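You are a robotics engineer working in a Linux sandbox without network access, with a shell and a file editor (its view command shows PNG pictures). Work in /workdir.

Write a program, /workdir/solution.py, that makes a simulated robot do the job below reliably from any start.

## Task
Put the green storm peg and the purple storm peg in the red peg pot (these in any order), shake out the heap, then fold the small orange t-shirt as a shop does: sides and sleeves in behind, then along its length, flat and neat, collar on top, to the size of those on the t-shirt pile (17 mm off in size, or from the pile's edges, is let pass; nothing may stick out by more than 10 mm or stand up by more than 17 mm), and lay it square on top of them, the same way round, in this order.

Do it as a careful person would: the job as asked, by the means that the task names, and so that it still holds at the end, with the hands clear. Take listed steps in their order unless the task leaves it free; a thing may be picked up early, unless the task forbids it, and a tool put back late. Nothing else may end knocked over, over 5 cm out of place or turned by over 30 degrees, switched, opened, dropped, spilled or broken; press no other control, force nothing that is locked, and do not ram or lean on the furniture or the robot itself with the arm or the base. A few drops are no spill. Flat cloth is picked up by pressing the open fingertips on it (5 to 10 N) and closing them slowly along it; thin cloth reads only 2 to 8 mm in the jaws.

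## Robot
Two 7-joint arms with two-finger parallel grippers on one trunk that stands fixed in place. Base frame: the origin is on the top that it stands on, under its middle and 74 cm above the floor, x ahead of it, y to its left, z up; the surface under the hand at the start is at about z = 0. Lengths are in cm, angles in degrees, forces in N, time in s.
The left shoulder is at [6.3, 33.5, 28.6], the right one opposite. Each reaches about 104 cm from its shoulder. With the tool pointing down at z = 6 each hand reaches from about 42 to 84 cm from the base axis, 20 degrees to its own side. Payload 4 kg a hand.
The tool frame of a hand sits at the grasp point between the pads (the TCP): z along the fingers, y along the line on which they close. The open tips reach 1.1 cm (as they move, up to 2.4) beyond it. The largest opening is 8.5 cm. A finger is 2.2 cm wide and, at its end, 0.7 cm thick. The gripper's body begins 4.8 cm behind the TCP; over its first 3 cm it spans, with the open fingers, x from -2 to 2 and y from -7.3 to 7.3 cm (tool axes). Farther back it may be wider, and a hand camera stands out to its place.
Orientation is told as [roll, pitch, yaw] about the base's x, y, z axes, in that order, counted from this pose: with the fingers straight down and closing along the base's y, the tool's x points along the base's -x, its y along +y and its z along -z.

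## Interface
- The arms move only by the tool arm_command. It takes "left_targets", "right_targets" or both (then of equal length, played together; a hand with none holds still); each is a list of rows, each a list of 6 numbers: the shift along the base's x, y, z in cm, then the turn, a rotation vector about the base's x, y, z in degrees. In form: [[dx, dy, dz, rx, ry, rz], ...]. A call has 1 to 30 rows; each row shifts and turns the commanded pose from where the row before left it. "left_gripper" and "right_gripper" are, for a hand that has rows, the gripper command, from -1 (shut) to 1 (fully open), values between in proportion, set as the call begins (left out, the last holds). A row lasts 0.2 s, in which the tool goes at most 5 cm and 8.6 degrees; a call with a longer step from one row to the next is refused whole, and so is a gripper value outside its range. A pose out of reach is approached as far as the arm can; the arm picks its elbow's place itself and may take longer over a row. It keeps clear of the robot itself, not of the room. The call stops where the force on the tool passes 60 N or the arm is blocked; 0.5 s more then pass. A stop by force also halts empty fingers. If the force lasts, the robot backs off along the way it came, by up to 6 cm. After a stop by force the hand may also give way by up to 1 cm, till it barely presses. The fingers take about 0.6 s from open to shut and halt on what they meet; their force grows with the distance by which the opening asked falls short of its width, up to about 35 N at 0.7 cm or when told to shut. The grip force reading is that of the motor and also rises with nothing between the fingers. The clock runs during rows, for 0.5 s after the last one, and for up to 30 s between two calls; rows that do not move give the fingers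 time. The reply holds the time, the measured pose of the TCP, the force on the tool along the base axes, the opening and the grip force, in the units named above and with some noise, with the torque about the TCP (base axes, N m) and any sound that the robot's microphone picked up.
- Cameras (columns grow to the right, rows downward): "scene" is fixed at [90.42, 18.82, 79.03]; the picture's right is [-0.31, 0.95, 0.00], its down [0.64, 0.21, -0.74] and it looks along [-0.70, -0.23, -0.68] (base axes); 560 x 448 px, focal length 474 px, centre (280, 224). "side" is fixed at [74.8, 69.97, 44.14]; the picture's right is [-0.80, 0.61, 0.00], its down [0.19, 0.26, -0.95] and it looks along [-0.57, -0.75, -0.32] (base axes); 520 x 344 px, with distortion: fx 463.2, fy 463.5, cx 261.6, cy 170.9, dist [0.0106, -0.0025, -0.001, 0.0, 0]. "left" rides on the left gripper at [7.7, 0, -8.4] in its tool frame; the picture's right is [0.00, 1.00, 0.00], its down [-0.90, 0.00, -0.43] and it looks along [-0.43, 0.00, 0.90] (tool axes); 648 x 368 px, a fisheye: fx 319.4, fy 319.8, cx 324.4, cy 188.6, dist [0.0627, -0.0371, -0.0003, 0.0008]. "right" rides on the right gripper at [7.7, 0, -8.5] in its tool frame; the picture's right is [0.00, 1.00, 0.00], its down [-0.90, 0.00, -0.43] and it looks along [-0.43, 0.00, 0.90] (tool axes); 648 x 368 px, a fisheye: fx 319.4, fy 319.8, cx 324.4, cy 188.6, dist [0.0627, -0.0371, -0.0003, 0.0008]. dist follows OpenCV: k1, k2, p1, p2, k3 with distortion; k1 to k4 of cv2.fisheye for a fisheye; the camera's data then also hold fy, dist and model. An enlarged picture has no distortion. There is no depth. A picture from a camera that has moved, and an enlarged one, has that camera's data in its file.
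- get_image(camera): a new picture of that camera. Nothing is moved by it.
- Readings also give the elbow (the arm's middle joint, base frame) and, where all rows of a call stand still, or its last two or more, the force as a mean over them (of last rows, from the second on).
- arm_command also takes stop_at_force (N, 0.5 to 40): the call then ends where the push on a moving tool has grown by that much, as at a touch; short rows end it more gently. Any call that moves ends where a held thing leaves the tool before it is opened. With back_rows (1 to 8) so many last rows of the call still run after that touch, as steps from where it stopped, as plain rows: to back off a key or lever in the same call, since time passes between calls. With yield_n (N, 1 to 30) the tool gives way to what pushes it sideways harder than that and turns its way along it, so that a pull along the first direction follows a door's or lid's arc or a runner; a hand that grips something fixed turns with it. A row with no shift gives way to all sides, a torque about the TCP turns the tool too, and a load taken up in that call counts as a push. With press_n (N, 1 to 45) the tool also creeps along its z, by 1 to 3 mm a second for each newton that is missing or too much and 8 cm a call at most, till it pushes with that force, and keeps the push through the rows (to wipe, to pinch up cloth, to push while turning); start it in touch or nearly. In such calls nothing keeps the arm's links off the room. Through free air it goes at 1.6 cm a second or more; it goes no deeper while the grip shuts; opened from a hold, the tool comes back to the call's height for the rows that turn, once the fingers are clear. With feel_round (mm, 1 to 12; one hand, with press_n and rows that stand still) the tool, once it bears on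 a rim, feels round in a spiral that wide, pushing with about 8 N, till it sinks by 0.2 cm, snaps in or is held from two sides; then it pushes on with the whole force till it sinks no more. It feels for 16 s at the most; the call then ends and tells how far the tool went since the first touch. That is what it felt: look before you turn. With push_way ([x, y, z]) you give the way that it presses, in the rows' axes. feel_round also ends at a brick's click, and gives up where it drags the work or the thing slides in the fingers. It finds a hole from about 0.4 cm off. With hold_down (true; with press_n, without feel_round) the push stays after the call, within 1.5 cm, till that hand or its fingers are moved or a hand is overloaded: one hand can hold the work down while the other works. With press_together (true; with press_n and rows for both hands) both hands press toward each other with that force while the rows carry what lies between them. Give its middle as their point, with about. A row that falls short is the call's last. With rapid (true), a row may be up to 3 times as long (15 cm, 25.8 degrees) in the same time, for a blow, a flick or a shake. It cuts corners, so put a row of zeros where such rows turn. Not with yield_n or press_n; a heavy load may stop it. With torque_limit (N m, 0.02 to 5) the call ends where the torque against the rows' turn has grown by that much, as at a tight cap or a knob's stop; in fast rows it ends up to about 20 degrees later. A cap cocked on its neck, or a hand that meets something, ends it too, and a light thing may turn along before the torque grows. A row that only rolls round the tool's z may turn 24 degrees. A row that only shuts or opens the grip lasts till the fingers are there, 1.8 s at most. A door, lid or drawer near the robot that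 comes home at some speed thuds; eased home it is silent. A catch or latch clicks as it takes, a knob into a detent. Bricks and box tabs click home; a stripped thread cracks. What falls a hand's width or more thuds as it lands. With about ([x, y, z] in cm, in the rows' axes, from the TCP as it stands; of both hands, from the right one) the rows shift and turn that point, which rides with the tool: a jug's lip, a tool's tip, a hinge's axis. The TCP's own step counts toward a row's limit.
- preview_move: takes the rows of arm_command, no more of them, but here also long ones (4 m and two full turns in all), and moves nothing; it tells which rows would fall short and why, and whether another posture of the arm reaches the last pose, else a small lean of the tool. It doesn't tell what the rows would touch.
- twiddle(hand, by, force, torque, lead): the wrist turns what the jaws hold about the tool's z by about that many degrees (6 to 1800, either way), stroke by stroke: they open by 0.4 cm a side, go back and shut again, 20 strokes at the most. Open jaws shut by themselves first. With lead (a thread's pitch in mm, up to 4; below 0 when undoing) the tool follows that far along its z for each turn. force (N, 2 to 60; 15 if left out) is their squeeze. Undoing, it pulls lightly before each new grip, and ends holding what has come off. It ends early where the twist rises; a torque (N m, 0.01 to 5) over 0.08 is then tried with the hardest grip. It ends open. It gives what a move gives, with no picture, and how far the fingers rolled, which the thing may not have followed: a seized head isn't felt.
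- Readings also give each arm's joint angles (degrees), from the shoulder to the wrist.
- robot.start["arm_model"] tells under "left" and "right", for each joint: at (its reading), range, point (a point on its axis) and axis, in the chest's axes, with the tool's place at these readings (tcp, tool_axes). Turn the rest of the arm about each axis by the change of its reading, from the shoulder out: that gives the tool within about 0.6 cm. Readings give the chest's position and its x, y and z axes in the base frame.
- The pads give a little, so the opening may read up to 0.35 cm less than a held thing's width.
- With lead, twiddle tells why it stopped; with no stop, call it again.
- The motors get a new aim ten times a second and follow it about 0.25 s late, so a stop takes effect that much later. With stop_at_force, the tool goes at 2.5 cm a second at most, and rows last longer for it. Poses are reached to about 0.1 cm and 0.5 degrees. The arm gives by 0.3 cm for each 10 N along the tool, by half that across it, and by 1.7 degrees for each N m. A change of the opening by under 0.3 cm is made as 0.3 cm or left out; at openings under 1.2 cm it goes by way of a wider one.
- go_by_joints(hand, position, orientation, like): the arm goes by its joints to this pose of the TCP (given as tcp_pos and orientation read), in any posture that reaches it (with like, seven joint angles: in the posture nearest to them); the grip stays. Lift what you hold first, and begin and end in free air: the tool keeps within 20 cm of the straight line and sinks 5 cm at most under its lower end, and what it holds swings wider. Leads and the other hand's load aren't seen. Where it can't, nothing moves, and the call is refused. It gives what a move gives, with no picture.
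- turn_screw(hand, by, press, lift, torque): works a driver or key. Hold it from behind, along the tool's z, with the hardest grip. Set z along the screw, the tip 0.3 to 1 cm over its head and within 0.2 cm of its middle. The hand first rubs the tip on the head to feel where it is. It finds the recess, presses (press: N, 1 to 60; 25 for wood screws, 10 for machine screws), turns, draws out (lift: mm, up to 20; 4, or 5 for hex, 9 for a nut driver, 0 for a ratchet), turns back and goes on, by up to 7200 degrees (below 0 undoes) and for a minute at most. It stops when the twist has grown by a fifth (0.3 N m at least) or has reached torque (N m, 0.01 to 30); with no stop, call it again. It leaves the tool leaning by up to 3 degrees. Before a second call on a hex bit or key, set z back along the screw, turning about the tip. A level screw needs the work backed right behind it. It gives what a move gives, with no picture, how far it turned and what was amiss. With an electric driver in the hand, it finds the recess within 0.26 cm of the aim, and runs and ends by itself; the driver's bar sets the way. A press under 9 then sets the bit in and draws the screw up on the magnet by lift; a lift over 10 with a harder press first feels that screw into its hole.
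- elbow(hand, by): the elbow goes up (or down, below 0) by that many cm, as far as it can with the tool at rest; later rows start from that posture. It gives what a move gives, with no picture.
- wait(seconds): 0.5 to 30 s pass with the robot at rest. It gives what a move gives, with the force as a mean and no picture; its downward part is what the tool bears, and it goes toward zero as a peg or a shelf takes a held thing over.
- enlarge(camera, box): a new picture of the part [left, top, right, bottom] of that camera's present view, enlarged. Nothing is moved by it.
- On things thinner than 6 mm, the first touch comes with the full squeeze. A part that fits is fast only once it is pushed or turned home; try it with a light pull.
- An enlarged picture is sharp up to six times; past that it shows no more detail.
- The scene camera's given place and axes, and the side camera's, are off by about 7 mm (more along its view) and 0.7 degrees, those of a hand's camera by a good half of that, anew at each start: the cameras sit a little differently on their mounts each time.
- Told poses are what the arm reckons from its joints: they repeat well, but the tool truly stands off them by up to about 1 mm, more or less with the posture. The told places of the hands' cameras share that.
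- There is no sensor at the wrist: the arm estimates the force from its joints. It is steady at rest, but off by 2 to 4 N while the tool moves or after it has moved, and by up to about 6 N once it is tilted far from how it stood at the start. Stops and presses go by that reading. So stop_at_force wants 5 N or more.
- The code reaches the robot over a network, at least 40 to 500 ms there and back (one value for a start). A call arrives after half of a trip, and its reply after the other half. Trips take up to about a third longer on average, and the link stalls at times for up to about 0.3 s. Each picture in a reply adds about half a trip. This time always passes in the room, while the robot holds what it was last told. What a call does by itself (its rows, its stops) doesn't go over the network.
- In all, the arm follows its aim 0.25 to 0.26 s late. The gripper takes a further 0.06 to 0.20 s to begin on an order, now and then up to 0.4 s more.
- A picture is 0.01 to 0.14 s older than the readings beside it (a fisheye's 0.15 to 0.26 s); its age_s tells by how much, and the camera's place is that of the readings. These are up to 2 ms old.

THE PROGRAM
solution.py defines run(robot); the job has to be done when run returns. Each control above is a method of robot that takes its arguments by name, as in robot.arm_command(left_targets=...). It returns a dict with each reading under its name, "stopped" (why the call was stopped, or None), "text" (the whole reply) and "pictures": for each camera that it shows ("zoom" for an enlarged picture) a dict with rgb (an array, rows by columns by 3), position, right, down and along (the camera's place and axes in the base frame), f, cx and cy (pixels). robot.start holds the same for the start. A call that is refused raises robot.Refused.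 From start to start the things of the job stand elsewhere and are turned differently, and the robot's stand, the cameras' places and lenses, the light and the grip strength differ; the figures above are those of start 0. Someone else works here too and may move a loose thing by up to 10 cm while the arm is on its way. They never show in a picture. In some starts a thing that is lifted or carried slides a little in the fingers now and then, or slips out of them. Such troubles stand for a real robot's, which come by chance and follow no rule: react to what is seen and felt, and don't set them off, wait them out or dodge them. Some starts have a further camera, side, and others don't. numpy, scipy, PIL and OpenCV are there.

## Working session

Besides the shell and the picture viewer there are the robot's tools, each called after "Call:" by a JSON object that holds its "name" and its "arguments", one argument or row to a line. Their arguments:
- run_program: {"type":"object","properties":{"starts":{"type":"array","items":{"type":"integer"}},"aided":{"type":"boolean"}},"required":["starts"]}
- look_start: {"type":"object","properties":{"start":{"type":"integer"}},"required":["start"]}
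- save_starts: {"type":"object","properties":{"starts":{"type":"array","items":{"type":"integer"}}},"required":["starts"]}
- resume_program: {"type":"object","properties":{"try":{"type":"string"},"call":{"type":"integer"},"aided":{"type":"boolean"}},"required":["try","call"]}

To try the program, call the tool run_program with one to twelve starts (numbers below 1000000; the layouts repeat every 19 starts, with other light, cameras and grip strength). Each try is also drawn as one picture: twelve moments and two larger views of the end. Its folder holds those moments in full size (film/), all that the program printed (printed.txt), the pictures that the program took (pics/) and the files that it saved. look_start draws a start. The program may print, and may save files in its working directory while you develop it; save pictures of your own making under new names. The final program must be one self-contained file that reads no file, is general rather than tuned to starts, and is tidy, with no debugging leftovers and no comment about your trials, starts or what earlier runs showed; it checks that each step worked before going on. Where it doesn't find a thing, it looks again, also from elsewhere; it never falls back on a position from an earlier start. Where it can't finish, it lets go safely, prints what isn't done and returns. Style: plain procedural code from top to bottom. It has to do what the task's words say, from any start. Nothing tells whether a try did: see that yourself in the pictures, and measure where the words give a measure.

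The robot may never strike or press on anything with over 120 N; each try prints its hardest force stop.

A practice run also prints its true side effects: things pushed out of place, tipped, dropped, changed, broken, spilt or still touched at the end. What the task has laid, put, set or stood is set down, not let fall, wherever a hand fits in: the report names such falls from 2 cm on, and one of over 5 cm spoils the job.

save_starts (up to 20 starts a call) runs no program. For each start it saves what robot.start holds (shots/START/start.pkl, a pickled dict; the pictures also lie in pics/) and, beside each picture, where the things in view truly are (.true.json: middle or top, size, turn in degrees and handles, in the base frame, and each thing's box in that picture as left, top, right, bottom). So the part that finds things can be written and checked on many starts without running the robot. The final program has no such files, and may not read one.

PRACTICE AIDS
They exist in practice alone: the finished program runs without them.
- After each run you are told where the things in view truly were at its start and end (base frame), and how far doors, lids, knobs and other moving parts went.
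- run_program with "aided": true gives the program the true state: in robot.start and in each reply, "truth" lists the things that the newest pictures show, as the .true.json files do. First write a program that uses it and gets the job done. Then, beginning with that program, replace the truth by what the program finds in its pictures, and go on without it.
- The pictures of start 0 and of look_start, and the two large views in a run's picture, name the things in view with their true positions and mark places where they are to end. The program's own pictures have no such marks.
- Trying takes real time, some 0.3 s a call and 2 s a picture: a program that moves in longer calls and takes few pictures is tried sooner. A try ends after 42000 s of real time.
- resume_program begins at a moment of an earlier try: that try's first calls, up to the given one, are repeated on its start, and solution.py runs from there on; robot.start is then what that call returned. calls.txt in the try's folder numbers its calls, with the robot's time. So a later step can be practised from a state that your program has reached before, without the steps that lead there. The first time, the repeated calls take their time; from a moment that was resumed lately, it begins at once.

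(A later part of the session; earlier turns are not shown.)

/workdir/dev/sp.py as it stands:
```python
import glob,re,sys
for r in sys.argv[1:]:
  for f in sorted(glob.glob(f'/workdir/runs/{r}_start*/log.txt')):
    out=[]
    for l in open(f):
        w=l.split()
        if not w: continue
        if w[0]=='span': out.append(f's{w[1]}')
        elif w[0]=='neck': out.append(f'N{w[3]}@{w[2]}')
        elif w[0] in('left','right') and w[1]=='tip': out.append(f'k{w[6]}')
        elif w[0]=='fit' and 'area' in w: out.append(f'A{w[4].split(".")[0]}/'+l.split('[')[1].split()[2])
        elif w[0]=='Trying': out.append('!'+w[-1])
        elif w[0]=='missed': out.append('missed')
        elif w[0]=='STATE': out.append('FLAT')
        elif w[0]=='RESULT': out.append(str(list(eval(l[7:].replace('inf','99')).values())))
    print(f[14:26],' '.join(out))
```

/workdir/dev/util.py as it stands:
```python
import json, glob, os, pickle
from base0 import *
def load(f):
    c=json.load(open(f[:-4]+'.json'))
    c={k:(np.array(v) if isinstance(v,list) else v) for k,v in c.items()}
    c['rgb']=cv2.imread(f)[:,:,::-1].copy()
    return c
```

Call:
{"name": "run_program", "arguments": {
  "starts": [916,919,921,922,926,928,932,934,936,942,943,948],
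  "aided": true
}}

```text
start 916: the program ran to its end; ended at 419 s after 223 calls; force stops 0; side effects: none; picture: runs/024_start916/film.png
truly, at the start (base frame, cm): green storm peg middle [37.7, -28.4, 1.2], turned -75.0 degrees; red peg pot middle [21.6, -30.9, 3.4], turned -171.0 degrees; purple storm peg middle [31.8, -29.3, 1.2], turned -89.0 degrees; small orange t-shirt middle [29.2, -6.8, 3.0], its own corners (two of the hem, then the upper outer ends) [[30.0, -13.9, 0.2], [29.4, -8.4, 0.1], [39.4, -3.2, 0.1], [21.7, -12.8, 0.1]], the middle of its top edge [31.9, 1.8, 0.4], 20% lying open; peg tray middle [28.3, -29.9, 0.6], turned 99.0 degrees; folded yellow t-shirt middle [34.6, 37.3, 5.2], turned 111.0 degrees; folded green t-shirt middle [35.2, 37.5, 3.1], turned 112.0 degrees; folded blue t-shirt middle [33.9, 37.7, 1.0], turned 110.0 degrees
truly, at the end (base frame, cm): green storm peg middle [22.0, -30.8, 1.6], turned 10.0 degrees; red peg pot middle [21.6, -30.9, 3.4], turned -171.0 degrees; purple storm peg middle [21.8, -30.4, 3.2], turned -169.0 degrees; small orange t-shirt middle [35.6, 37.6, 7.3], its own corners (two of the hem, then the upper outer ends) [[27.4, 31.5, 7.2], [25.0, 35.4, 7.6], [35.1, 37.4, 6.7], [36.7, 37.8, 8.0]], the middle of its top edge [26.0, 34.2, 6.9], 27% lying open; folded yellow t-shirt middle [34.6, 37.3, 5.2], turned 111.0 degrees; folded green t-shirt middle [35.2, 37.5, 3.1], turned 112.0 degrees; folded blue t-shirt middle [33.9, 37.7, 1.0], turned 110.0 degrees

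start 919: the program ran to its end; ended at 452 s after 209 calls; force stops 0; side effects: none; picture: runs/024_start919/film.png
truly, at the start (base frame, cm): green storm peg middle [41.1, -23.4, 1.2], turned -64.0 degrees; red peg pot middle [25.7, -28.9, 3.4], turned -160.0 degrees; purple storm peg middle [35.4, -25.4, 1.2], turned -78.0 degrees; small orange t-shirt middle [29.2, 3.1, 3.0], its own corners (two of the hem, then the upper outer ends) [[30.0, -3.9, 0.2], [29.4, 1.6, 0.1], [39.4, 6.8, 0.1], [21.7, -2.8, 0.1]], the middle of its top edge [31.9, 11.8, 0.4], 20% lying open; peg tray middle [32.1, -26.6, 0.6], turned 110.0 degrees
truly, at the end (base frame, cm): green storm peg middle [25.6, -28.8, 1.6], turned 11.0 degrees; red peg pot middle [25.7, -28.9, 3.4], turned -160.0 degrees; purple storm peg middle [25.5, -29.0, 3.2], turned -166.0 degrees; small orange t-shirt middle [31.5, 50.2, 7.4], its own corners (two of the hem, then the upper outer ends) [[22.0, 47.5, 6.9], [23.2, 53.4, 7.4], [28.3, 46.7, 7.2], [32.0, 49.9, 7.2]], the middle of its top edge [21.7, 51.6, 6.5], 27% lying open; folded yellow t-shirt middle [30.9, 50.2, 5.2], turned 86.0 degrees; folded green t-shirt middle [31.2, 49.5, 3.1], turned 88.0 degrees; folded blue t-shirt middle [30.1, 50.4, 1.0], turned 86.0 degrees

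start 921: the program ran to its end; ended at 453 s after 213 calls; force stops 0; side effects: none; picture: runs/024_start921/film.png
truly, at the start (base frame, cm): green storm peg middle [41.4, -28.4, 1.2], turned -91.0 degrees; red peg pot middle [25.2, -26.3, 3.4], turned 173.0 degrees; purple storm peg middle [35.4, -27.6, 1.2], turned -105.0 degrees; small orange t-shirt middle [29.2, 3.1, 3.0], its own corners (two of the hem, then the upper outer ends) [[30.0, -3.9, 0.2], [29.4, 1.6, 0.1], [39.4, 6.8, 0.1], [21.7, -2.8, 0.1]], the middle of its top edge [31.9, 11.8, 0.4], 20% lying open; peg tray middle [31.9, -27.2, 0.6], turned 83.0 degrees
truly, at the end (base frame, cm): green storm peg middle [25.2, -26.4, 1.6], turned -166.0 degrees; red peg pot middle [25.2, -26.5, 3.4], turned 172.0 degrees; purple storm peg middle [25.0, -26.7, 3.2], turned -164.0 degrees; small orange t-shirt middle [33.4, 50.8, 7.3], its own corners (two of the hem, then the upper outer ends) [[26.7, 43.5, 7.1], [23.5, 48.2, 7.4], [33.0, 47.2, 7.1], [31.0, 53.1, 7.4]], the middle of its top edge [24.4, 45.7, 6.9], 28% lying open; folded yellow t-shirt middle [32.3, 51.2, 5.2], turned 120.0 degrees; folded green t-shirt middle [32.9, 51.4, 3.1], turned 121.0 degrees; folded blue t-shirt middle [31.7, 51.8, 1.0], turned 118.0 degrees

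start 922: the program ran to its end; ended at 371 s after 202 calls; force stops 0; side effects: none; picture: runs/024_start922/film.png
truly, at the start (base frame, cm): green storm peg middle [38.3, -36.5, 1.2], turned -95.0 degrees; red peg pot middle [22.3, -33.4, 3.4], turned 169.0 degrees; purple storm peg middle [32.4, -35.4, 1.2], turned -109.0 degrees; small orange t-shirt middle [31.8, -8.6, 3.0], its own corners (two of the hem, then the upper outer ends) [[31.0, -1.5, 0.2], [31.6, -7.0, 0.1], [21.6, -12.2, 0.1], [39.3, -2.6, 0.1]], the middle of its top edge [29.1, -17.2, 0.4], 20% lying open; peg tray middle [29.0, -34.7, 0.6], turned 79.0 degrees
truly, at the end (base frame, cm): green storm peg middle [22.8, -33.8, 1.6], turned -4.0 degrees; red peg pot middle [22.3, -33.4, 3.4], turned 169.0 degrees; purple storm peg middle [22.5, -33.1, 3.2], turned 178.0 degrees; small orange t-shirt middle [28.9, 45.9, 7.4], its own corners (two of the hem, then the upper outer ends) [[21.0, 41.0, 7.2], [19.6, 44.4, 7.5], [28.0, 45.5, 6.7], [28.4, 47.0, 7.4]], the middle of its top edge [19.4, 42.9, 7.0], 27% lying open; folded yellow t-shirt middle [28.2, 45.5, 5.2], turned 105.0 degrees; folded green t-shirt middle [28.9, 45.6, 3.1], turned 106.0 degrees; folded blue t-shirt middle [27.6, 45.5, 1.0], turned 104.0 degrees

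start 926: the program ran to its end; ended at 603 s after 274 calls; force stops 0; side effects: none; picture: runs/024_start926/film.png
truly, at the start (base frame, cm): green storm peg middle [42.5, -38.6, 1.2], turned -100.0 degrees; red peg pot middle [26.8, -34.0, 3.4], turned 164.0 degrees; purple storm peg middle [36.7, -36.9, 1.2], turned -114.0 degrees; small orange t-shirt middle [29.2, -6.9, 3.0], its own corners (two of the hem, then the upper outer ends) [[30.0, -13.9, 0.2], [29.4, -8.4, 0.1], [39.4, -3.2, 0.1], [21.7, -12.8, 0.1]], the middle of its top edge [31.9, 1.8, 0.4], 20% lying open; peg tray middle [33.4, -36.0, 0.6], turned 74.0 degrees
truly, at the end (base frame, cm): green storm peg middle [27.4, -34.7, 1.6], turned -6.0 degrees; red peg pot middle [27.0, -34.4, 3.4], turned 163.0 degrees; purple storm peg middle [27.5, -34.1, 3.2], turned 178.0 degrees; small orange t-shirt middle [32.2, 41.0, 7.3], its own corners (two of the hem, then the upper outer ends) [[22.7, 41.3, 7.7], [22.9, 45.4, 7.2], [30.1, 38.2, 7.1], [31.9, 43.4, 7.3]], the middle of its top edge [21.7, 41.8, 7.5], 26% lying open; folded yellow t-shirt middle [31.2, 41.8, 5.2], turned 79.0 degrees; folded green t-shirt middle [31.7, 41.5, 3.1], turned 80.0 degrees; folded blue t-shirt middle [30.9, 43.0, 1.0], turned 78.0 degrees

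start 928: the program ran to its end; ended at 628 s after 322 calls; force stops 0; side effects: none; picture: runs/024_start928/film.png
truly, at the start (base frame, cm): green storm peg middle [41.9, -25.1, 1.2], turned -78.0 degrees; red peg pot middle [25.7, -26.9, 3.4], turned -174.0 degrees; purple storm peg middle [35.9, -25.7, 1.2], turned -92.0 degrees; small orange t-shirt middle [31.8, 1.4, 3.0], its own corners (two of the hem, then the upper outer ends) [[31.0, 8.5, 0.2], [31.6, 3.0, 0.1], [21.6, -2.2, 0.1], [39.3, 7.4, 0.1]], the middle of its top edge [29.1, -7.2, 0.4], 20% lying open; peg tray middle [32.4, -26.1, 0.6], turned 96.0 degrees
truly, at the end (base frame, cm): green storm peg middle [25.4, -27.0, 1.6], turned -161.0 degrees; red peg pot middle [25.7, -26.9, 3.4], turned -174.0 degrees; purple storm peg middle [25.5, -27.1, 3.2], turned -165.0 degrees; small orange t-shirt middle [35.6, 50.8, 7.4], its own corners (two of the hem, then the upper outer ends) [[26.0, 48.0, 7.2], [25.9, 52.5, 7.9], [33.8, 46.8, 7.1], [33.4, 52.8, 7.3]], the middle of its top edge [25.7, 50.5, 7.8], 26% lying open; folded yellow t-shirt middle [34.2, 51.0, 5.2], turned 95.0 degrees; folded green t-shirt middle [34.8, 50.9, 3.1], turned 97.0 degrees; folded blue t-shirt middle [33.4, 51.2, 1.0], turned 94.0 degrees

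start 932: the program ran to its end; ended at 433 s after 239 calls; force stops 0; side effects: none; picture: runs/024_start932/film.png
truly, at the start (base frame, cm): green storm peg middle [43.6, -23.9, 1.2], turned -79.0 degrees; red peg pot middle [27.4, -25.3, 3.4], turned -175.0 degrees; purple storm peg middle [37.6, -24.4, 1.2], turned -93.0 degrees; small orange t-shirt middle [36.8, -3.6, 3.0], its own corners (two of the hem, then the upper outer ends) [[36.0, 3.5, 0.2], [36.6, -2.0, 0.1], [26.6, -7.2, 0.1], [44.3, 2.4, 0.1]], the middle of its top edge [34.1, -12.2, 0.4], 20% lying open; peg tray middle [34.2, -24.7, 0.6], turned 95.0 degrees
truly, at the end (base frame, cm): green storm peg middle [27.0, -25.6, 1.6], turned -159.0 degrees; red peg pot middle [27.2, -25.4, 3.4], turned -175.0 degrees; purple storm peg middle [27.6, -25.7, 3.2], turned -163.0 degrees; small orange t-shirt middle [34.5, 49.5, 7.4], its own corners (two of the hem, then the upper outer ends) [[27.2, 44.6, 7.4], [26.8, 47.5, 7.5], [34.2, 49.5, 7.6], [32.9, 49.3, 8.0]], the middle of its top edge [26.5, 43.5, 6.5], 27% lying open; folded yellow t-shirt middle [33.7, 48.9, 5.2], turned 119.0 degrees; folded green t-shirt middle [34.2, 49.0, 3.1], turned 120.0 degrees; folded blue t-shirt middle [33.0, 49.5, 1.0], turned 118.0 degrees

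start 934: the program ran to its end; ended at 443 s after 221 calls; force stops 0; side effects: none; picture: runs/024_start934/film.png
truly, at the start (base frame, cm): green storm peg middle [41.9, -29.6, 1.2], turned -98.0 degrees; red peg pot middle [26.1, -25.6, 3.4], turned 166.0 degrees; purple storm peg middle [36.1, -28.1, 1.2], turned -112.0 degrees; small orange t-shirt middle [29.2, 3.1, 3.0], its own corners (two of the hem, then the upper outer ends) [[30.0, -3.9, 0.2], [29.4, 1.6, 0.1], [39.4, 6.8, 0.1], [21.7, -2.8, 0.1]], the middle of its top edge [31.9, 11.8, 0.4], 20% lying open; peg tray middle [32.7, -27.3, 0.6], turned 76.0 degrees
truly, at the end (base frame, cm): green storm peg middle [26.6, -25.6, 1.6], turned -162.0 degrees; red peg pot middle [26.2, -25.6, 3.4], turned 166.0 degrees; purple storm peg middle [26.4, -25.6, 3.2], turned -161.0 degrees; small orange t-shirt middle [29.4, 48.3, 7.5], its own corners (two of the hem, then the upper outer ends) [[19.9, 48.1, 6.9], [21.6, 50.4, 6.7], [27.9, 47.7, 6.7], [28.7, 48.0, 7.8]], the middle of its top edge [19.1, 49.0, 7.2], 26% lying open; folded yellow t-shirt middle [27.9, 48.8, 5.2], turned 91.0 degrees; folded green t-shirt middle [28.4, 48.2, 3.1], turned 94.0 degrees; folded blue t-shirt middle [27.0, 48.4, 1.0], turned 92.0 degrees

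start 936: the program ran to its end; ended at 405 s after 207 calls; force stops 0; side effects: none; picture: runs/024_start936/film.png
truly, at the start (base frame, cm): green storm peg middle [44.0, -26.4, 1.2], turned -91.0 degrees; red peg pot middle [27.8, -24.3, 3.4], turned 173.0 degrees; purple storm peg middle [38.0, -25.6, 1.2], turned -105.0 degrees; small orange t-shirt middle [34.2, -1.9, 3.0], its own corners (two of the hem, then the upper outer ends) [[35.0, -8.9, 0.2], [34.4, -3.4, 0.1], [44.4, 1.8, 0.1], [26.7, -7.8, 0.1]], the middle of its top edge [36.9, 6.8, 0.4], 20% lying open; peg tray middle [34.5, -25.2, 0.6], turned 83.0 degrees; folded yellow t-shirt middle [39.8, 42.4, 5.2], turned 94.0 degrees; folded green t-shirt middle [40.4, 42.4, 3.1], turned 95.0 degrees
truly, at the end (base frame, cm): green storm peg middle [28.4, -24.2, 1.6], turned -160.0 degrees; red peg pot middle [27.7, -24.3, 3.4], turned 173.0 degrees; purple storm peg middle [28.1, -24.3, 3.2], turned -160.0 degrees; small orange t-shirt middle [41.1, 42.5, 7.3], its own corners (two of the hem, then the upper outer ends) [[32.1, 39.6, 7.2], [31.7, 44.5, 7.1], [39.6, 38.7, 7.1], [41.0, 42.9, 7.1]], the middle of its top edge [30.9, 40.3, 6.4], 26% lying open; folded yellow t-shirt middle [39.8, 42.4, 5.2], turned 94.0 degrees; folded green t-shirt middle [40.4, 42.4, 3.1], turned 95.0 degrees; folded blue t-shirt middle [39.1, 42.8, 1.0], turned 93.0 degrees

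start 942: the program ran to its end; ended at 386 s after 210 calls; force stops 0; side effects: none; picture: runs/024_start942/film.png
truly, at the start (base frame, cm): green storm peg middle [43.0, -24.3, 1.2], turned -82.0 degrees; red peg pot middle [26.7, -24.9, 3.4], turned -178.0 degrees; purple storm peg middle [37.0, -24.5, 1.2], turned -96.0 degrees; small orange t-shirt middle [34.2, -1.9, 3.0], its own corners (two of the hem, then the upper outer ends) [[35.0, -8.9, 0.2], [34.4, -3.4, 0.1], [44.4, 1.8, 0.1], [26.7, -7.8, 0.1]], the middle of its top edge [36.9, 6.8, 0.4], 20% lying open; peg tray middle [33.5, -24.6, 0.6], turned 92.0 degrees
truly, at the end (base frame, cm): green storm peg middle [26.9, -24.8, 1.6], turned -160.0 degrees; red peg pot middle [26.6, -24.9, 3.4], turned -178.0 degrees; purple storm peg middle [26.5, -24.8, 3.2], turned -158.0 degrees; small orange t-shirt middle [36.2, 43.0, 7.5], its own corners (two of the hem, then the upper outer ends) [[28.0, 40.5, 7.2], [28.8, 43.9, 6.8], [33.6, 42.9, 6.9], [34.9, 42.5, 8.2]], the middle of its top edge [25.8, 44.5, 6.4], 26% lying open; folded yellow t-shirt middle [35.9, 43.1, 5.2], turned 85.0 degrees; folded green t-shirt middle [36.4, 42.9, 3.1], turned 86.0 degrees; folded blue t-shirt middle [35.5, 44.2, 1.0], turned 83.0 degrees

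start 943: the program ran to its end; ended at 528 s after 242 calls; force stops 0; side effects: none; picture: runs/024_start943/film.png
truly, at the start (base frame, cm): green storm peg middle [46.5, -36.2, 1.2], turned -92.0 degrees; red peg pot middle [30.4, -34.0, 3.4], turned 172.0 degrees; purple storm peg middle [40.6, -35.4, 1.2], turned -106.0 degrees; small orange t-shirt middle [34.2, -6.9, 3.0], its own corners (two of the hem, then the upper outer ends) [[35.0, -13.9, 0.2], [34.4, -8.4, 0.1], [44.4, -3.2, 0.1], [26.7, -12.8, 0.1]], the middle of its top edge [36.9, 1.8, 0.4], 20% lying open; peg tray middle [37.1, -34.9, 0.6], turned 82.0 degrees
truly, at the end (base frame, cm): green storm peg middle [30.5, -34.1, 1.6], turned -4.0 degrees; red peg pot middle [30.4, -34.0, 3.4], turned 172.0 degrees; purple storm peg middle [30.7, -33.6, 3.2], turned 177.0 degrees; small orange t-shirt middle [36.6, 42.7, 7.3], its own corners (two of the hem, then the upper outer ends) [[27.9, 39.4, 7.2], [27.6, 44.4, 7.7], [36.0, 43.1, 6.7], [35.0, 44.3, 7.5]], the middle of its top edge [26.0, 41.2, 6.4], 28% lying open; folded yellow t-shirt middle [35.9, 42.7, 5.2], turned 93.0 degrees; folded green t-shirt middle [36.5, 42.6, 3.1], turned 94.0 degrees; folded blue t-shirt middle [35.1, 43.1, 1.0], turned 92.0 degrees

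start 948: the program ran to its end; ended at 385 s after 204 calls; force stops 0; side effects: none; picture: runs/024_start948/film.png
truly, at the start (base frame, cm): green storm peg middle [40.3, -25.3, 1.2], turned -76.0 degrees; red peg pot middle [24.2, -27.6, 3.4], turned -172.0 degrees; purple storm peg middle [34.4, -26.1, 1.2], turned -90.0 degrees; small orange t-shirt middle [31.8, 1.4, 3.0], its own corners (two of the hem, then the upper outer ends) [[31.0, 8.5, 0.2], [31.6, 3.0, 0.1], [21.6, -2.2, 0.1], [39.3, 7.4, 0.1]], the middle of its top edge [29.1, -7.2, 0.4], 20% lying open; peg tray middle [30.9, -26.6, 0.6], turned 98.0 degrees; folded yellow t-shirt middle [28.6, 47.4, 5.2], turned 83.0 degrees; folded green t-shirt middle [29.1, 47.2, 3.1], turned 85.0 degrees
truly, at the end (base frame, cm): green storm peg middle [24.9, -28.7, 1.6], turned 17.0 degrees; red peg pot middle [24.3, -27.7, 3.4], turned -173.0 degrees; purple storm peg middle [24.3, -26.6, 1.6], turned -161.0 degrees; small orange t-shirt middle [28.6, 47.4, 7.3], its own corners (two of the hem, then the upper outer ends) [[19.6, 46.3, 7.3], [20.1, 51.2, 7.2], [26.3, 44.0, 7.2], [27.8, 50.0, 7.3]], the middle of its top edge [18.3, 46.8, 6.4], 28% lying open; folded yellow t-shirt middle [28.6, 47.5, 5.2], turned 83.0 degrees; folded green t-shirt middle [29.1, 47.2, 3.1], turned 85.0 degrees; folded blue t-shirt middle [28.2, 48.6, 1.0], turned 82.0 degrees
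```

```bash
cd /workdir/dev; python3 lays.py 024; python3 sp.py 024; grep -E "STROKE|blocked" ../runs/024*/log.txt | cut -c1-220; for s in ../runs/024*; do grep -h JUDGE $s/log.txt | sed -E "s/^JUDGE/${s:17}/; s/collar \[[^]]*\]//" ; done
```

```text
024_916 0 len 23.1 sh 10.4 inner [1.7 1.6] outer [9.7 9.6] gw [0.84, 0.81] [0.81, 0.73] hemz [3.5 2.5] end 2.4 first [-1.4 -0.6 -0.5  0.5] last [-1.  -0.3 -0.3  0.3] 1.5
024_919 0 len 23.3 sh 10.7 inner [1.9 2. ] outer [ 9.9 10. ] gw [0.92, 0.84] [0.92, 0.8] hemz [2.9 1.3] end 2.9 first [-0.5 -0.7  0.5  0.1] last [-0.6 -0.5  0.4  0.1] -1.1
024_921 0 len 23.5 sh 11.0 inner [2.3 2.2] outer [10.2 10.2] gw [0.82, 0.99] [0.79, 0.89] hemz [3.2 3. ] end 3.4 first [-1.3 -0.1  1.1 -0. ] last [-1.3  0.3  1.1  0.1] 2.6
024_922 0 len 23.7 sh 10.9 inner [2.1 2.1] outer [10.1  9.9] gw [0.85, 0.85] [0.81, 0.81] hemz [2.5 2.1] end 3.3 first [-1.4 -0.5 -0.2  1. ] last [-0.2 -0.3 -0.1  1.1] 4.9
024_926 0 len 22.9 sh 10.7 inner [1.9 1.9] outer [9.9 9.8] gw [0.87, 0.97] [0.84, 0.84] hemz [2.6 3.7] end 2.9 first [-0.1 -0.9  0.2 -0.1] last [-0.1 -0.6  0.3 -0.2] 3.7
024_928 0 len 23.2 sh 10.9 inner [2.3 2.1] outer [10.2 10. ] gw [0.84, 0.81] [0.81, 0.75] hemz [3.4 3.4] end 3.0 first [-1.5  0.2  0.6 -0.9] last [-1.2  0.4  0.6 -0.8] 2.4
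024_932 0 len 24.1 sh 11.3 inner [2.5 2.7] outer [10.5 10.6] gw [0.67, 0.64] [0.64, 0.61] hemz [1.8 1.8] end 3.9 first [-1.6 -0.2 -0.1 -0.1] last [-1.4  0.3 -0.2 -0. ] -0.9
024_934 0 len 23.2 sh 10.6 inner [1.8 1.9] outer [9.6 9.8] gw [0.6, 0.84] [0.56, 0.8] hemz [4.  0.6] end 2.6 first [-2.2 -0.1  1.5 -0.4] last [-0.3  0.   1.3  0.2] -6.5
024_936 0 len 23.7 sh 11.2 inner [2.4 2.5] outer [10.4 10.5] gw [0.84, 0.87] [0.8, 0.76] hemz [2.3 2.8] end 3.5 first [-1.4 -0.1  0.3 -0.7] last [-1.5  0.2  0.2 -0.5] 0.2
024_942 0 len 24.3 sh 11.3 inner [2.5 2.5] outer [10.5 10.5] gw [0.79, 0.89] [0.79, 0.82] hemz [1.7 1.8] end 3.7 first [-0.1 -1.3 -0.3 -0.3] last [-0.2 -1.2 -0.4 -0.4] -0.0
024_943 0 len 23.6 sh 10.9 inner [2.2 2.3] outer [10.  10.2] gw [0.83, 0.95] [0.8, 0.92] hemz [2.7 3. ] end 3.2 first [-0.2 -0.7  0.4  0.4] last [-0.6 -0.5  0.3  0.5] 2.7
024_948 0 len 23.4 sh 11.1 inner [2.4 2.6] outer [10.2 10.4] gw [0.81, 0.84] [0.76, 0.81] hemz [3.  2.9] end 3.3 first [ 0.1 -1.9  0.3  0.3] last [ 0.1 -1.6  0.2  0.3] 2.7
024_start916 s53.3 N9.0@-39.8 k30 k44 A1459/1.3 FLAT [0.77, 0.59, 0.22, 0.53, 0.24, 0.29]
024_start919 s53.2 N5.3@-35.8 k44 k44 A1473/1.2 FLAT [0.67, 0.37, 0.34, 0.53, 0.41, 0.27]
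024_start921 s53.8 N4.5@-36.7 k44 k44 A1470/1.2 FLAT [0.65, 0.75, 0.23, 0.41, 0.42, 0.26]
024_start922 s53.3 N6.2@-49.0 k44 k44 A1473/1.2 FLAT [0.57, 0.7, 0.3, 0.47, 0.29, 0.29]
024_start926 s50.9 N7.2@-42.1 k44 k30 A1253/4. N19.4@-11.4 !show s53.7 N5.8@40.3 k44 k44 A1441/1. FLAT [0.46, 0.52, 0.15, 0.41, 0.35, 0.29]
024_start928 s53.0 N14.3@-59.3 k30 k30 A1220/6.3 N16.1@-13.4 k44 k30 A1358/3.1 N7.1@9.6 k30 k44 A1300/4.4 N16.4@9.6 k30 !things s51.8 N8.2@43.5 k44 k44 A1484/1.5 FLAT [0.51, 0.73, 0.29, 0.41, 0.62, 0.33]
024_start932 s51.7 N5.2@-38.3 k44 k30 A1464/1.6 FLAT [0.59, 0.79, 0.24, 0.65, 0.29, 0.27]
024_start934 s52.1 N10.4@-39.4 k44 k30 A1434/1.6 FLAT [0.88, 0.93, 0.46, 0.53, 0.87, 0.32]
024_start936 s52.4 N6.3@-41.4 k44 k30 A1455/1.5 FLAT [0.79, 0.89, 0.31, 0.53, 0.49, 0.32]
024_start942 s52.6 N5.3@-39.0 k44 k30 A1415/1.5 FLAT [0.81, 0.7, 0.2, 0.47, 0.2, 0.32]
024_start943 s48.3 s47.4 s49.9 s50.1 N9.1@-40.0 k44 k30 A1440/1.3 FLAT [0.62, 0.39, 0.35, 0.35, 0.38, 0.3]
024_start948 s53.7 N7.2@-39.8 k44 k30 A1440/1.1 FLAT [0.88, 0.94, 0.15, 0.47, 0.37, 0.29]
../runs/024_start928/log.txt:158 spread/pull_straight/drag/move t 299.1 real 3263 stopped in row 4 (right hand): the arm was blocked (forearm on the robot's body); the commanded pose is now the measured one  L[20.5,17.5,
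../runs/024_start934/log.txt:192 lay_on_pile/release/release/move t 389.6 real 4159 stopped in row 15 (left hand): the arm was blocked (arm near the other arm); the commanded pose is now the measured one  L[15.8,55.5,15.
../runs/024_start948/log.txt:178 lay_on_pile/release/release/move t 341.7 real 4022 stopped in row 15 (left hand): the arm was blocked (arm near the other arm); the commanded pose is now the measured one  L[16.9,56.1,16.
916 beyond [-1.4 -0.6 -0.5  0.5] size [-2.  -0.1] skew 2.8 bulges [0.5 0.6] ledges [0. 0.] fold 0.6  top 5.0 2.4 print 35.5 (-6.9+0.3j)
916 beyond [-1.2 -0.4 -0.3  0.3] size [-1.6 -0.1] skew 2.3 bulges [0.4 0.3] ledges [0. 0.] fold 0.5  top 3.0 2.0 print 33.6 (-6.8+0.3j)
916 beyond [-1.  -0.3 -0.3  0.3] size [-1.3 -0.1] skew 1.5 bulges [0.2 0.2] ledges [0. 0.] fold 0.4  top 2.9 2.0 print 34.5 (-6.8+0.2j)
919 beyond [-0.5 -0.7  0.5  0.1] size [-1.2  0.7] skew -0.4 bulges [0.4 0.5] ledges [0. 0.] fold 0.5  top 3.6 2.6 print 38.5 (-5.7+0.3j)
919 beyond [-0.6 -0.5  0.4  0.1] size [-1.1  0.6] skew -1.1 bulges [0.2 0.3] ledges [0. 0.] fold 0.6  top 3.1 2.3 print 37.6 (-5.7+0j)
921 beyond [-1.3 -0.1  1.1 -0. ] size [-1.3  1. ] skew 2.7 bulges [0.3 0.3] ledges [0. 0.] fold 0.5  top 3.3 2.4 print 40.2 (-7+1.3j)
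921 beyond [-1.3  0.3  1.1  0.1] size [-0.9  1.1] skew 2.6 bulges [0.2 0.2] ledges [0. 0.] fold 0.6  top 2.8 2.1 print 38.9 (-6.9+1.2j)
922 beyond [-1.4 -0.5 -0.2  1. ] size [-1.9  0.8] skew 5.3 bulges [0.4 0.4] ledges [0. 0.] fold 0.3  top 4.0 2.7 print 35.6 (-6-0j)
922 beyond [-0.2 -0.3 -0.1  1.1] size [-0.5  1. ] skew 4.9 bulges [0.1 0.3] ledges [0. 0.] fold 0.4  top 2.9 2.1 print 33.9 (-5.8-0.1j)
926 beyond [-0.1 -0.9  0.2 -0.1] size [-1.1  0.2] skew 3.6 bulges [0.2 0.1] ledges [0. 0.] fold 0.4  top 3.4 2.2 print 36.2 (-5.7+0.4j)
926 beyond [-0.1 -0.6  0.3 -0.2] size [-0.8  0.2] skew 3.7 bulges [0.2 0.2] ledges [0. 0.] fold 0.5  top 2.8 2.1 print 34.2 (-5.6+0.5j)
928 beyond [-1.5  0.2  0.6 -0.9] size [-1.4 -0.3] skew 2.3 bulges [0.3 0.1] ledges [0. 0.] fold 1.2  top 3.8 2.5 print 32.2 (-7.3+0.2j)
928 beyond [-1.2  0.4  0.6 -0.8] size [-0.9 -0.2] skew 2.4 bulges [0.3 0.1] ledges [0. 0.] fold 0.9  top 2.9 2.2 print 29.9 (-7.2+0.3j)
932 beyond [-1.6 -0.2 -0.1 -0.1] size [-1.7 -0.3] skew -0.8 bulges [0.4 0.2] ledges [0. 0.] fold 0.3  top 3.7 2.6 print 38.3 (-6.4+0.7j)
932 beyond [-1.5  0.3 -0.2 -0. ] size [-1.1 -0.3] skew -0.8 bulges [0.3 0.2] ledges [0. 0.] fold 0.4  top 3.3 2.3 print 36.1 (-6.4+0.8j)
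932 beyond [-1.5  0.3 -0.2 -0. ] size [-1.1 -0.3] skew -0.8 bulges [0.2 0.1] ledges [0. 0.] fold 0.4  top 3.2 2.3 print 36.5 (-6.3+0.7j)
932 beyond [-1.5  0.3 -0.2 -0. ] size [-1.1 -0.3] skew -0.7 bulges [0.3 0.1] ledges [0. 0.] fold 0.4  top 3.2 2.2 print 36.5 (-6.4+0.7j)
932 beyond [-1.4  0.3 -0.2 -0. ] size [-1.  -0.3] skew -0.9 bulges [0.2 0.1] ledges [0. 0.] fold 0.4  top 3.3 2.3 print 36.4 (-6.3+0.7j)
934 beyond [-2.2 -0.1  1.5 -0.4] size [-2.3  1.1] skew -5.6 bulges [0.6 0.1] ledges [0. 0.] fold 1.4  top 5.3 3.1 print 31.9 (-6.4+2.1j)
934 beyond [-0.3  0.   1.3  0.2] size [-0.3  1.5] skew -6.5 bulges [0.5 0.2] ledges [0. 0.] fold 1.3  top 3.1 2.3 print 31.5 (-6.2+1.8j)
936 beyond [-1.4 -0.1  0.3 -0.7] size [-1.5 -0.4] skew 0.5 bulges [0.4 0.4] ledges [0. 0.] fold 0.7  top 3.8 2.4 print 33.9 (-6.5+1j)
936 beyond [-1.5  0.2  0.2 -0.5] size [-1.3 -0.3] skew 0.2 bulges [0.3 0.3] ledges [0. 0.] fold 0.7  top 2.9 2.0 print 31.2 (-6.3+1j)
942 beyond [-0.1 -1.3 -0.3 -0.3] size [-1.4 -0.7] skew 0.9 bulges [0.4 0.3] ledges [0. 0.] fold 0.4  top 3.6 2.5 print 33.5 (-5.5+0.3j)
942 beyond [-0.2 -1.2 -0.4 -0.4] size [-1.4 -0.9] skew -0.0 bulges [0.1 0.2] ledges [0. 0.] fold 0.3  top 3.0 2.5 print 31.6 (-5.3+0.2j)
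943 beyond [-0.2 -0.7  0.4  0.4] size [-0.9  0.8] skew 2.2 bulges [0.3 0.4] ledges [0. 0.] fold 0.4  top 3.0 2.3 print 34.6 (-5.8+0.7j)
943 beyond [-0.6 -0.5  0.3  0.5] size [-1.1  0.8] skew 2.7 bulges [0.4 0.3] ledges [0. 0.] fold 0.6  top 2.7 2.1 print 33.2 (-5.8+0.5j)
948 beyond [ 0.1 -1.9  0.3  0.3] size [-1.8  0.6] skew 3.0 bulges [0.2 0.2] ledges [0. 0.] fold 0.1  top 3.4 2.3 print 37.2 (-3.7+1.3j)
948 beyond [ 0.1 -1.6  0.2  0.3] size [-1.5  0.5] skew 2.7 bulges [0.1 0.2] ledges [0. 0.] fold 0.6  top 2.8 2.0 print 35.0 (-3.9+1.1j)
```

```bash
cd /workdir/dev; python3 rv.py /workdir/v/a.png 1 $(for s in 916 919 921 922 926 928 932 934 936 942 943 948; do echo 024_$s:-1; done); python3 rv.py /workdir/v/b.png 1 $(for s in 916 919 921 922 926 928 932 934 936 942 943 948; do echo 024_$s:0; done); grep -B8 "pull_straight/drag/move.*blocked" ../runs/024_start928/log.txt | grep -o "^[0-9]* [a-z_/]* \|R\[.*" | paste - - | cut -c1-200
```

```text
150 spread/lay_out/release/snap 	151 lay_out/release/release/move 
R[53.8,-13.2,13.4,245.2,-0.1,0.2] w3.51 F[-1,1,-1] q[-127,-51,-114,83,-47,76,80]	152 look/look/glance/move 
R[27.3,4.9,48.1,180,13.8,0.0] w8.53 F[0,1,-1] q[-75,-40,-70,53,-44,118,-24]	153 spread/look/look/picture 
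154 shelve_shirt/spread/look/snap 	155 drag/come_down/glance/move 
R[21.8,-5.9,13.7,179.9,0.2,0.1] w2.0 F[-2,2,0] q[-65,-42,-90,122,-46,67,-3]	156 pull_straight/drag/come_down/move 
R[21.8,-5.8,0.6,180,-0,-0.2] w2.0 F[-1,2,0] q[-79,-52,-113,130,-68,51,13]	157 spread/pull_straight/drag/come_down 
R[21.8,-5.7,0.3,180,-0.1,-0.1] w2.0 F[-3,1,8] q[-80,-52,-113,130,-69,51,14]	158 spread/pull_straight/drag/move 
R[20.3,-6.9,0.5,177.9,0.4,-0.0] w2.0 F[0,1,-3] q[-77,-51,-112,133,-71,49,13]	
```

View /workdir/v/a.png

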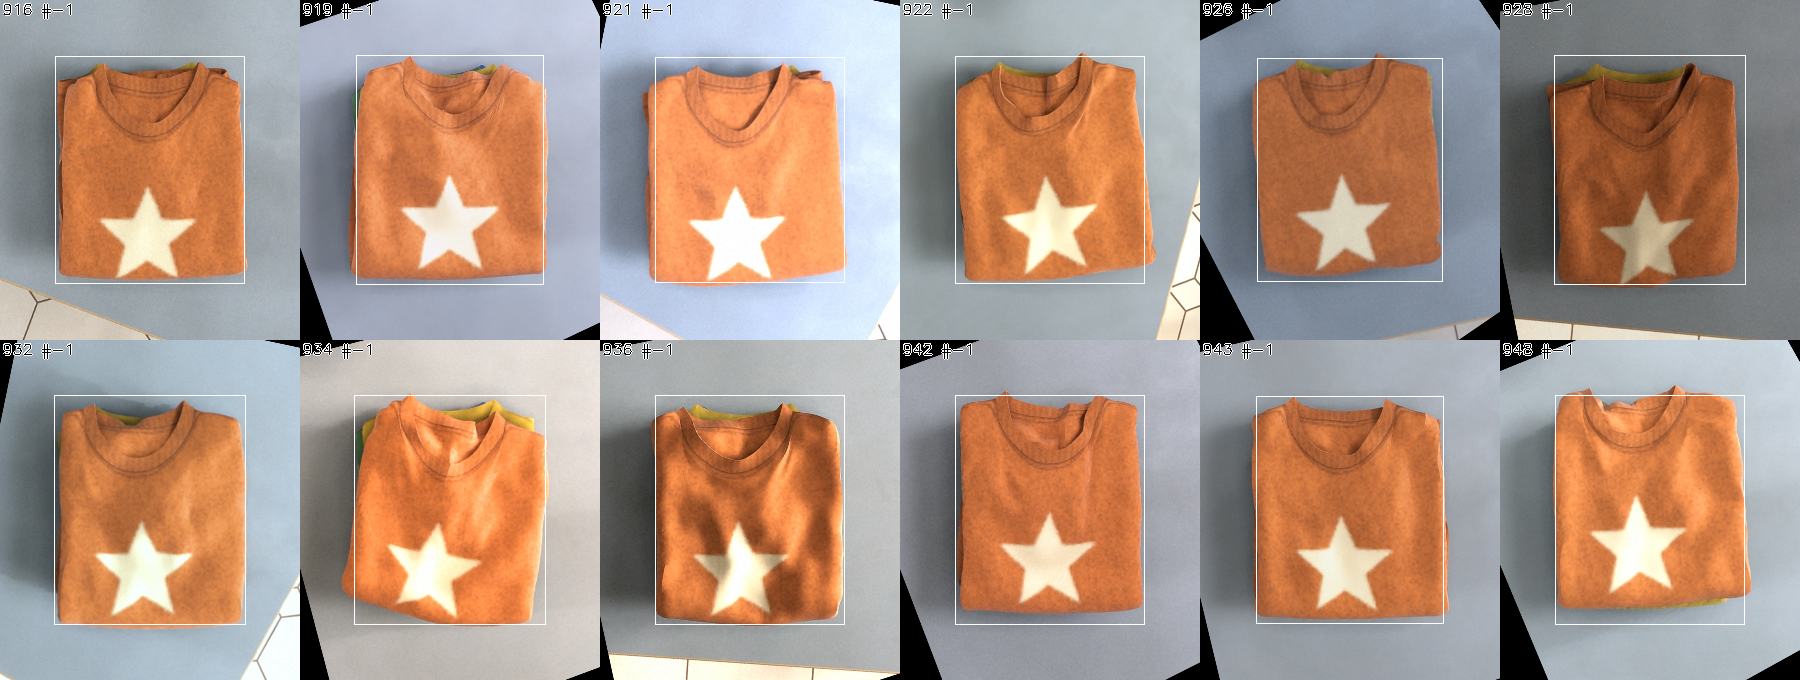

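View /workdir/v/b.png

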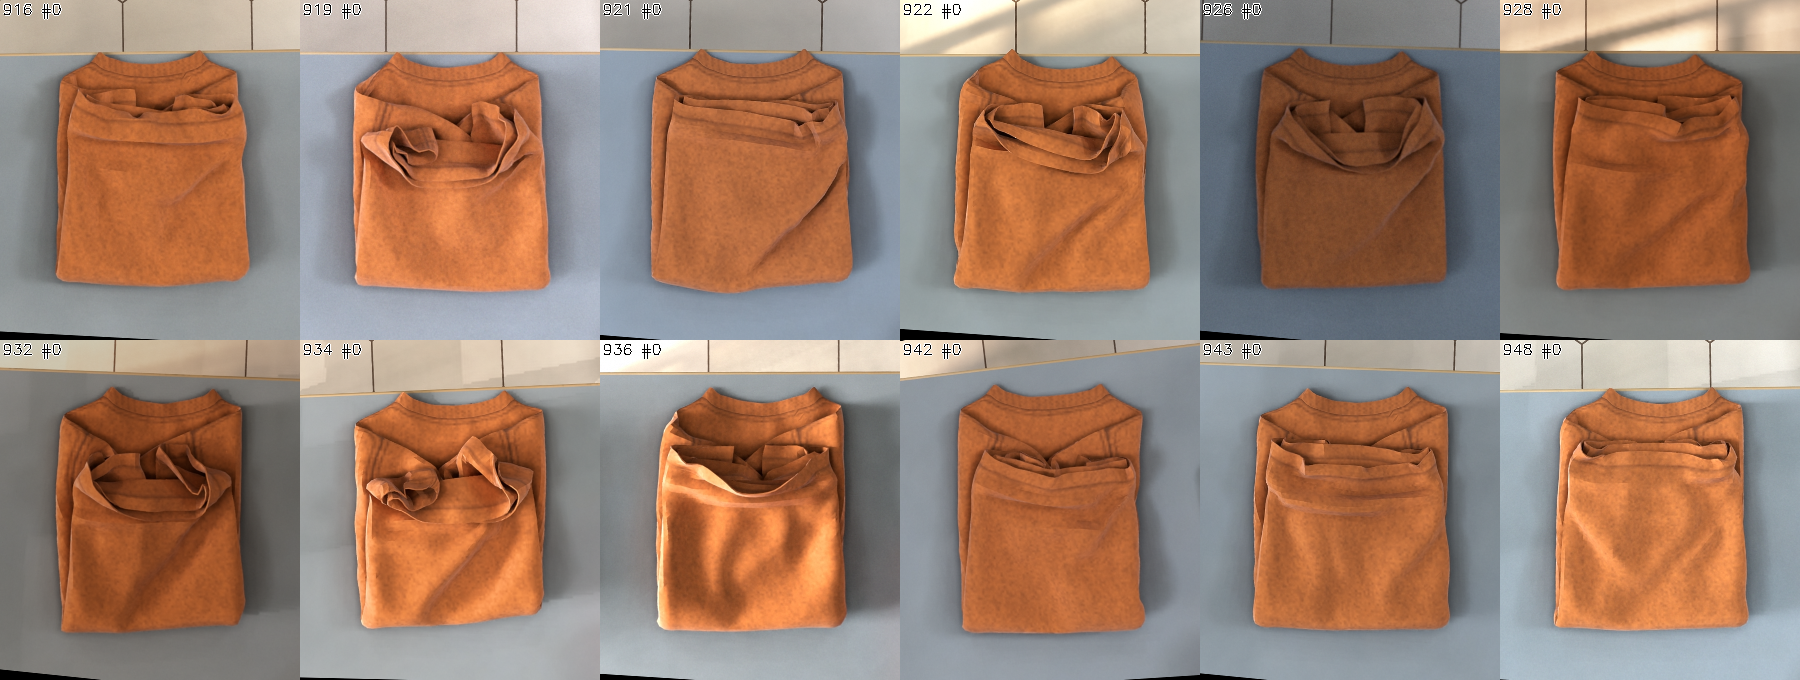

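```bash
cd /workdir/dev; cat kin.py | head -50; sed -n 1,60p fake.py | cut -c1-220
```

```text
from base0 import *
import pickle
S0=pickle.load(open('/workdir/shots/0/start.pkl','rb'))
M=S0['arm_model']
def fk(h,q,full=False):
    m=M[h]; R=np.eye(3); t=np.array([0,0,28.57]); P=[];A=[]
    for a,p,d in zip(m['axis'],m['point'],np.radians(np.asarray(q)-m['at'])):
        a=np.array(a);p=np.array(p)
        P.append(R@p+t);A.append(R@a)
        r=Rotation.from_rotvec(a*d).as_matrix()
        t=t+R@(p-r@p);R=R@r
    out=R@m['tcp']+t, R@np.array(m['tool_axes']).T
    return (*out,np.array(P),np.array(A)) if full else out
def ik(h,p,R,q,iters=60):
    q=np.array(q,float); lo,hi=np.array(M[h]['range']).T
    for _ in range(iters):
        pp,RR,P,A=fk(h,q,True)
        e=np.r_[p-pp,30*Rotation.from_matrix(R@RR.T).as_rotvec()]
        if np.linalg.norm(e)<.02: break
        J=np.vstack([np.cross(A,pp-P).T,30*A.T])
        free=np.ones(7,bool)
        for _ in range(3):
            Jf=J*free
            dq=np.degrees(Jf.T@np.linalg.solve(Jf@Jf.T+2*np.eye(6),e))
            bad=((q<=lo+1e-6)&(dq<0))|((q>=hi-1e-6)&(dq>0))
            if not bad.any(): break
            free&=~bad
        q=np.clip(q+dq*min(1,15/np.abs(dq).max()),lo,hi)
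    return q,np.linalg.norm(e)
if __name__=='__main__':
    np.set_printoptions(precision=1,suppress=True,linewidth=200)
    print(fk('right',[50.5, 19.3, 14.5, 41.9, -5.9, 117.6, 140.5]))
    q0={'left':[0,20,0,90,0,70,90],'right':[0,20,0,90,0,70,90]}
    for h in HANDS:
        print(h,fk(h,q0[h]))
    # max height by tilt
    for h,s in (('right',-1),):
        for name,R in (('down',tool()),('roll30',tool(roll=30)),('roll60',tool(roll=60)),('roll90',tool(roll=90)),('pitch-30',tool(pitch=-30)),('pitch-60',tool(pitch=-60)),('pitch-90',tool(pitch=-90))):
            for z in (20,35,50,60,70,80):
                q=np.array(M[h]['at']); p0,R0=fk(h,q)
                w=Rotation.from_matrix(R@R0.T).as_rotvec()
                for k in np.linspace(0,1,15):
                    q,e=ik(h,p0+(np.array([36,0,z])-p0)*k,Rotation.from_rotvec(w*k).as_matrix()@R0,q)
                print(name,z,q,round(e,1))
"""kinematic stand-in for the robot: catches programming errors and unreachable poses before a slow run"""
from kin import *
from util import load
import json, glob, sys, os
class Fake:
    class Refused(Exception): pass
    def __init__(s,i,pics):
        s.start=pickle.load(open(f'/workdir/shots/{i}/start.pkl','rb')); s.t=0; s.pics=pics
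        s.q={h:np.array(s.start[h+'_joint angles']) for h in HANDS}; s.w={h:8.5 for h in HANDS}
    def reply(s,text=''):
        r={'stopped':None,'text':text,'time_s':round(s.t,1),'pictures':{}}
        for h in HANDS:
            p,R=fk(h,s.q[h])
            r[h+'_tcp_pos']=list(p); r[h+'_orientation']=list(Rotation.from_matrix(R@DOWN).as_euler('xyz',degrees=True))
            r[h+'_wrist_force']=[0,0,0]; r[h+'_grip_width']=round(s.w[h],1); r[h+'_joint angles']=list(s.q[h]); r[h+'_grasp_force']=0
        return r
    def go_by_joints(s,hand,position,orientation,like):
        json.dumps([position,orientation,like])
        s.q[hand],e=ik(hand,np.array(position),Rotation.from_euler('xyz',orientation,degrees=True).as_matrix()@DOWN,like); s.t+=6
        return s.reply()
    def arm_command(s,**k):
        json.dumps(k); text=''; n=0
        for h in HANDS:
            rows=k.get(h+'_targets')
            if rows is None:
                assert h+'_gripper' not in k
                continue
            assert 1<=len(rows)<=30 and n in (0,len(rows)); n=len(rows)
            if h+'_gripper' in k: s.w[h]=max(.3,(k[h+'_gripper']+1)*4.25)
            p,R=fk(h,s.q[h]); m=3 if k.get('rapid') else 1; worst=0; t=''
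            for r in rows:
                assert np.linalg.norm(r[:3])<=5*m and np.linalg.norm(r[3:])<=8.6*m, r
                p=p+r[:3]; R=Rotation.from_rotvec(r[3:],degrees=True).as_matrix()@R
                s.q[h],e=ik(h,p,R,s.q[h]); 
                if e>max(.3,worst): worst=e; t=f'{h} short {e:.1f} at {np.round(p)} q {np.round(s.q[h])}\n'
            text+=t
        s.t+=n*.2+.7
        return s.reply(text)
    def get_image(s,camera):
        s.t+=.6
        return {'stopped':None,'text':'','pictures':{camera:s.pics(camera)}}
    def wait(s,seconds): s.t+=seconds; return s.reply()
```

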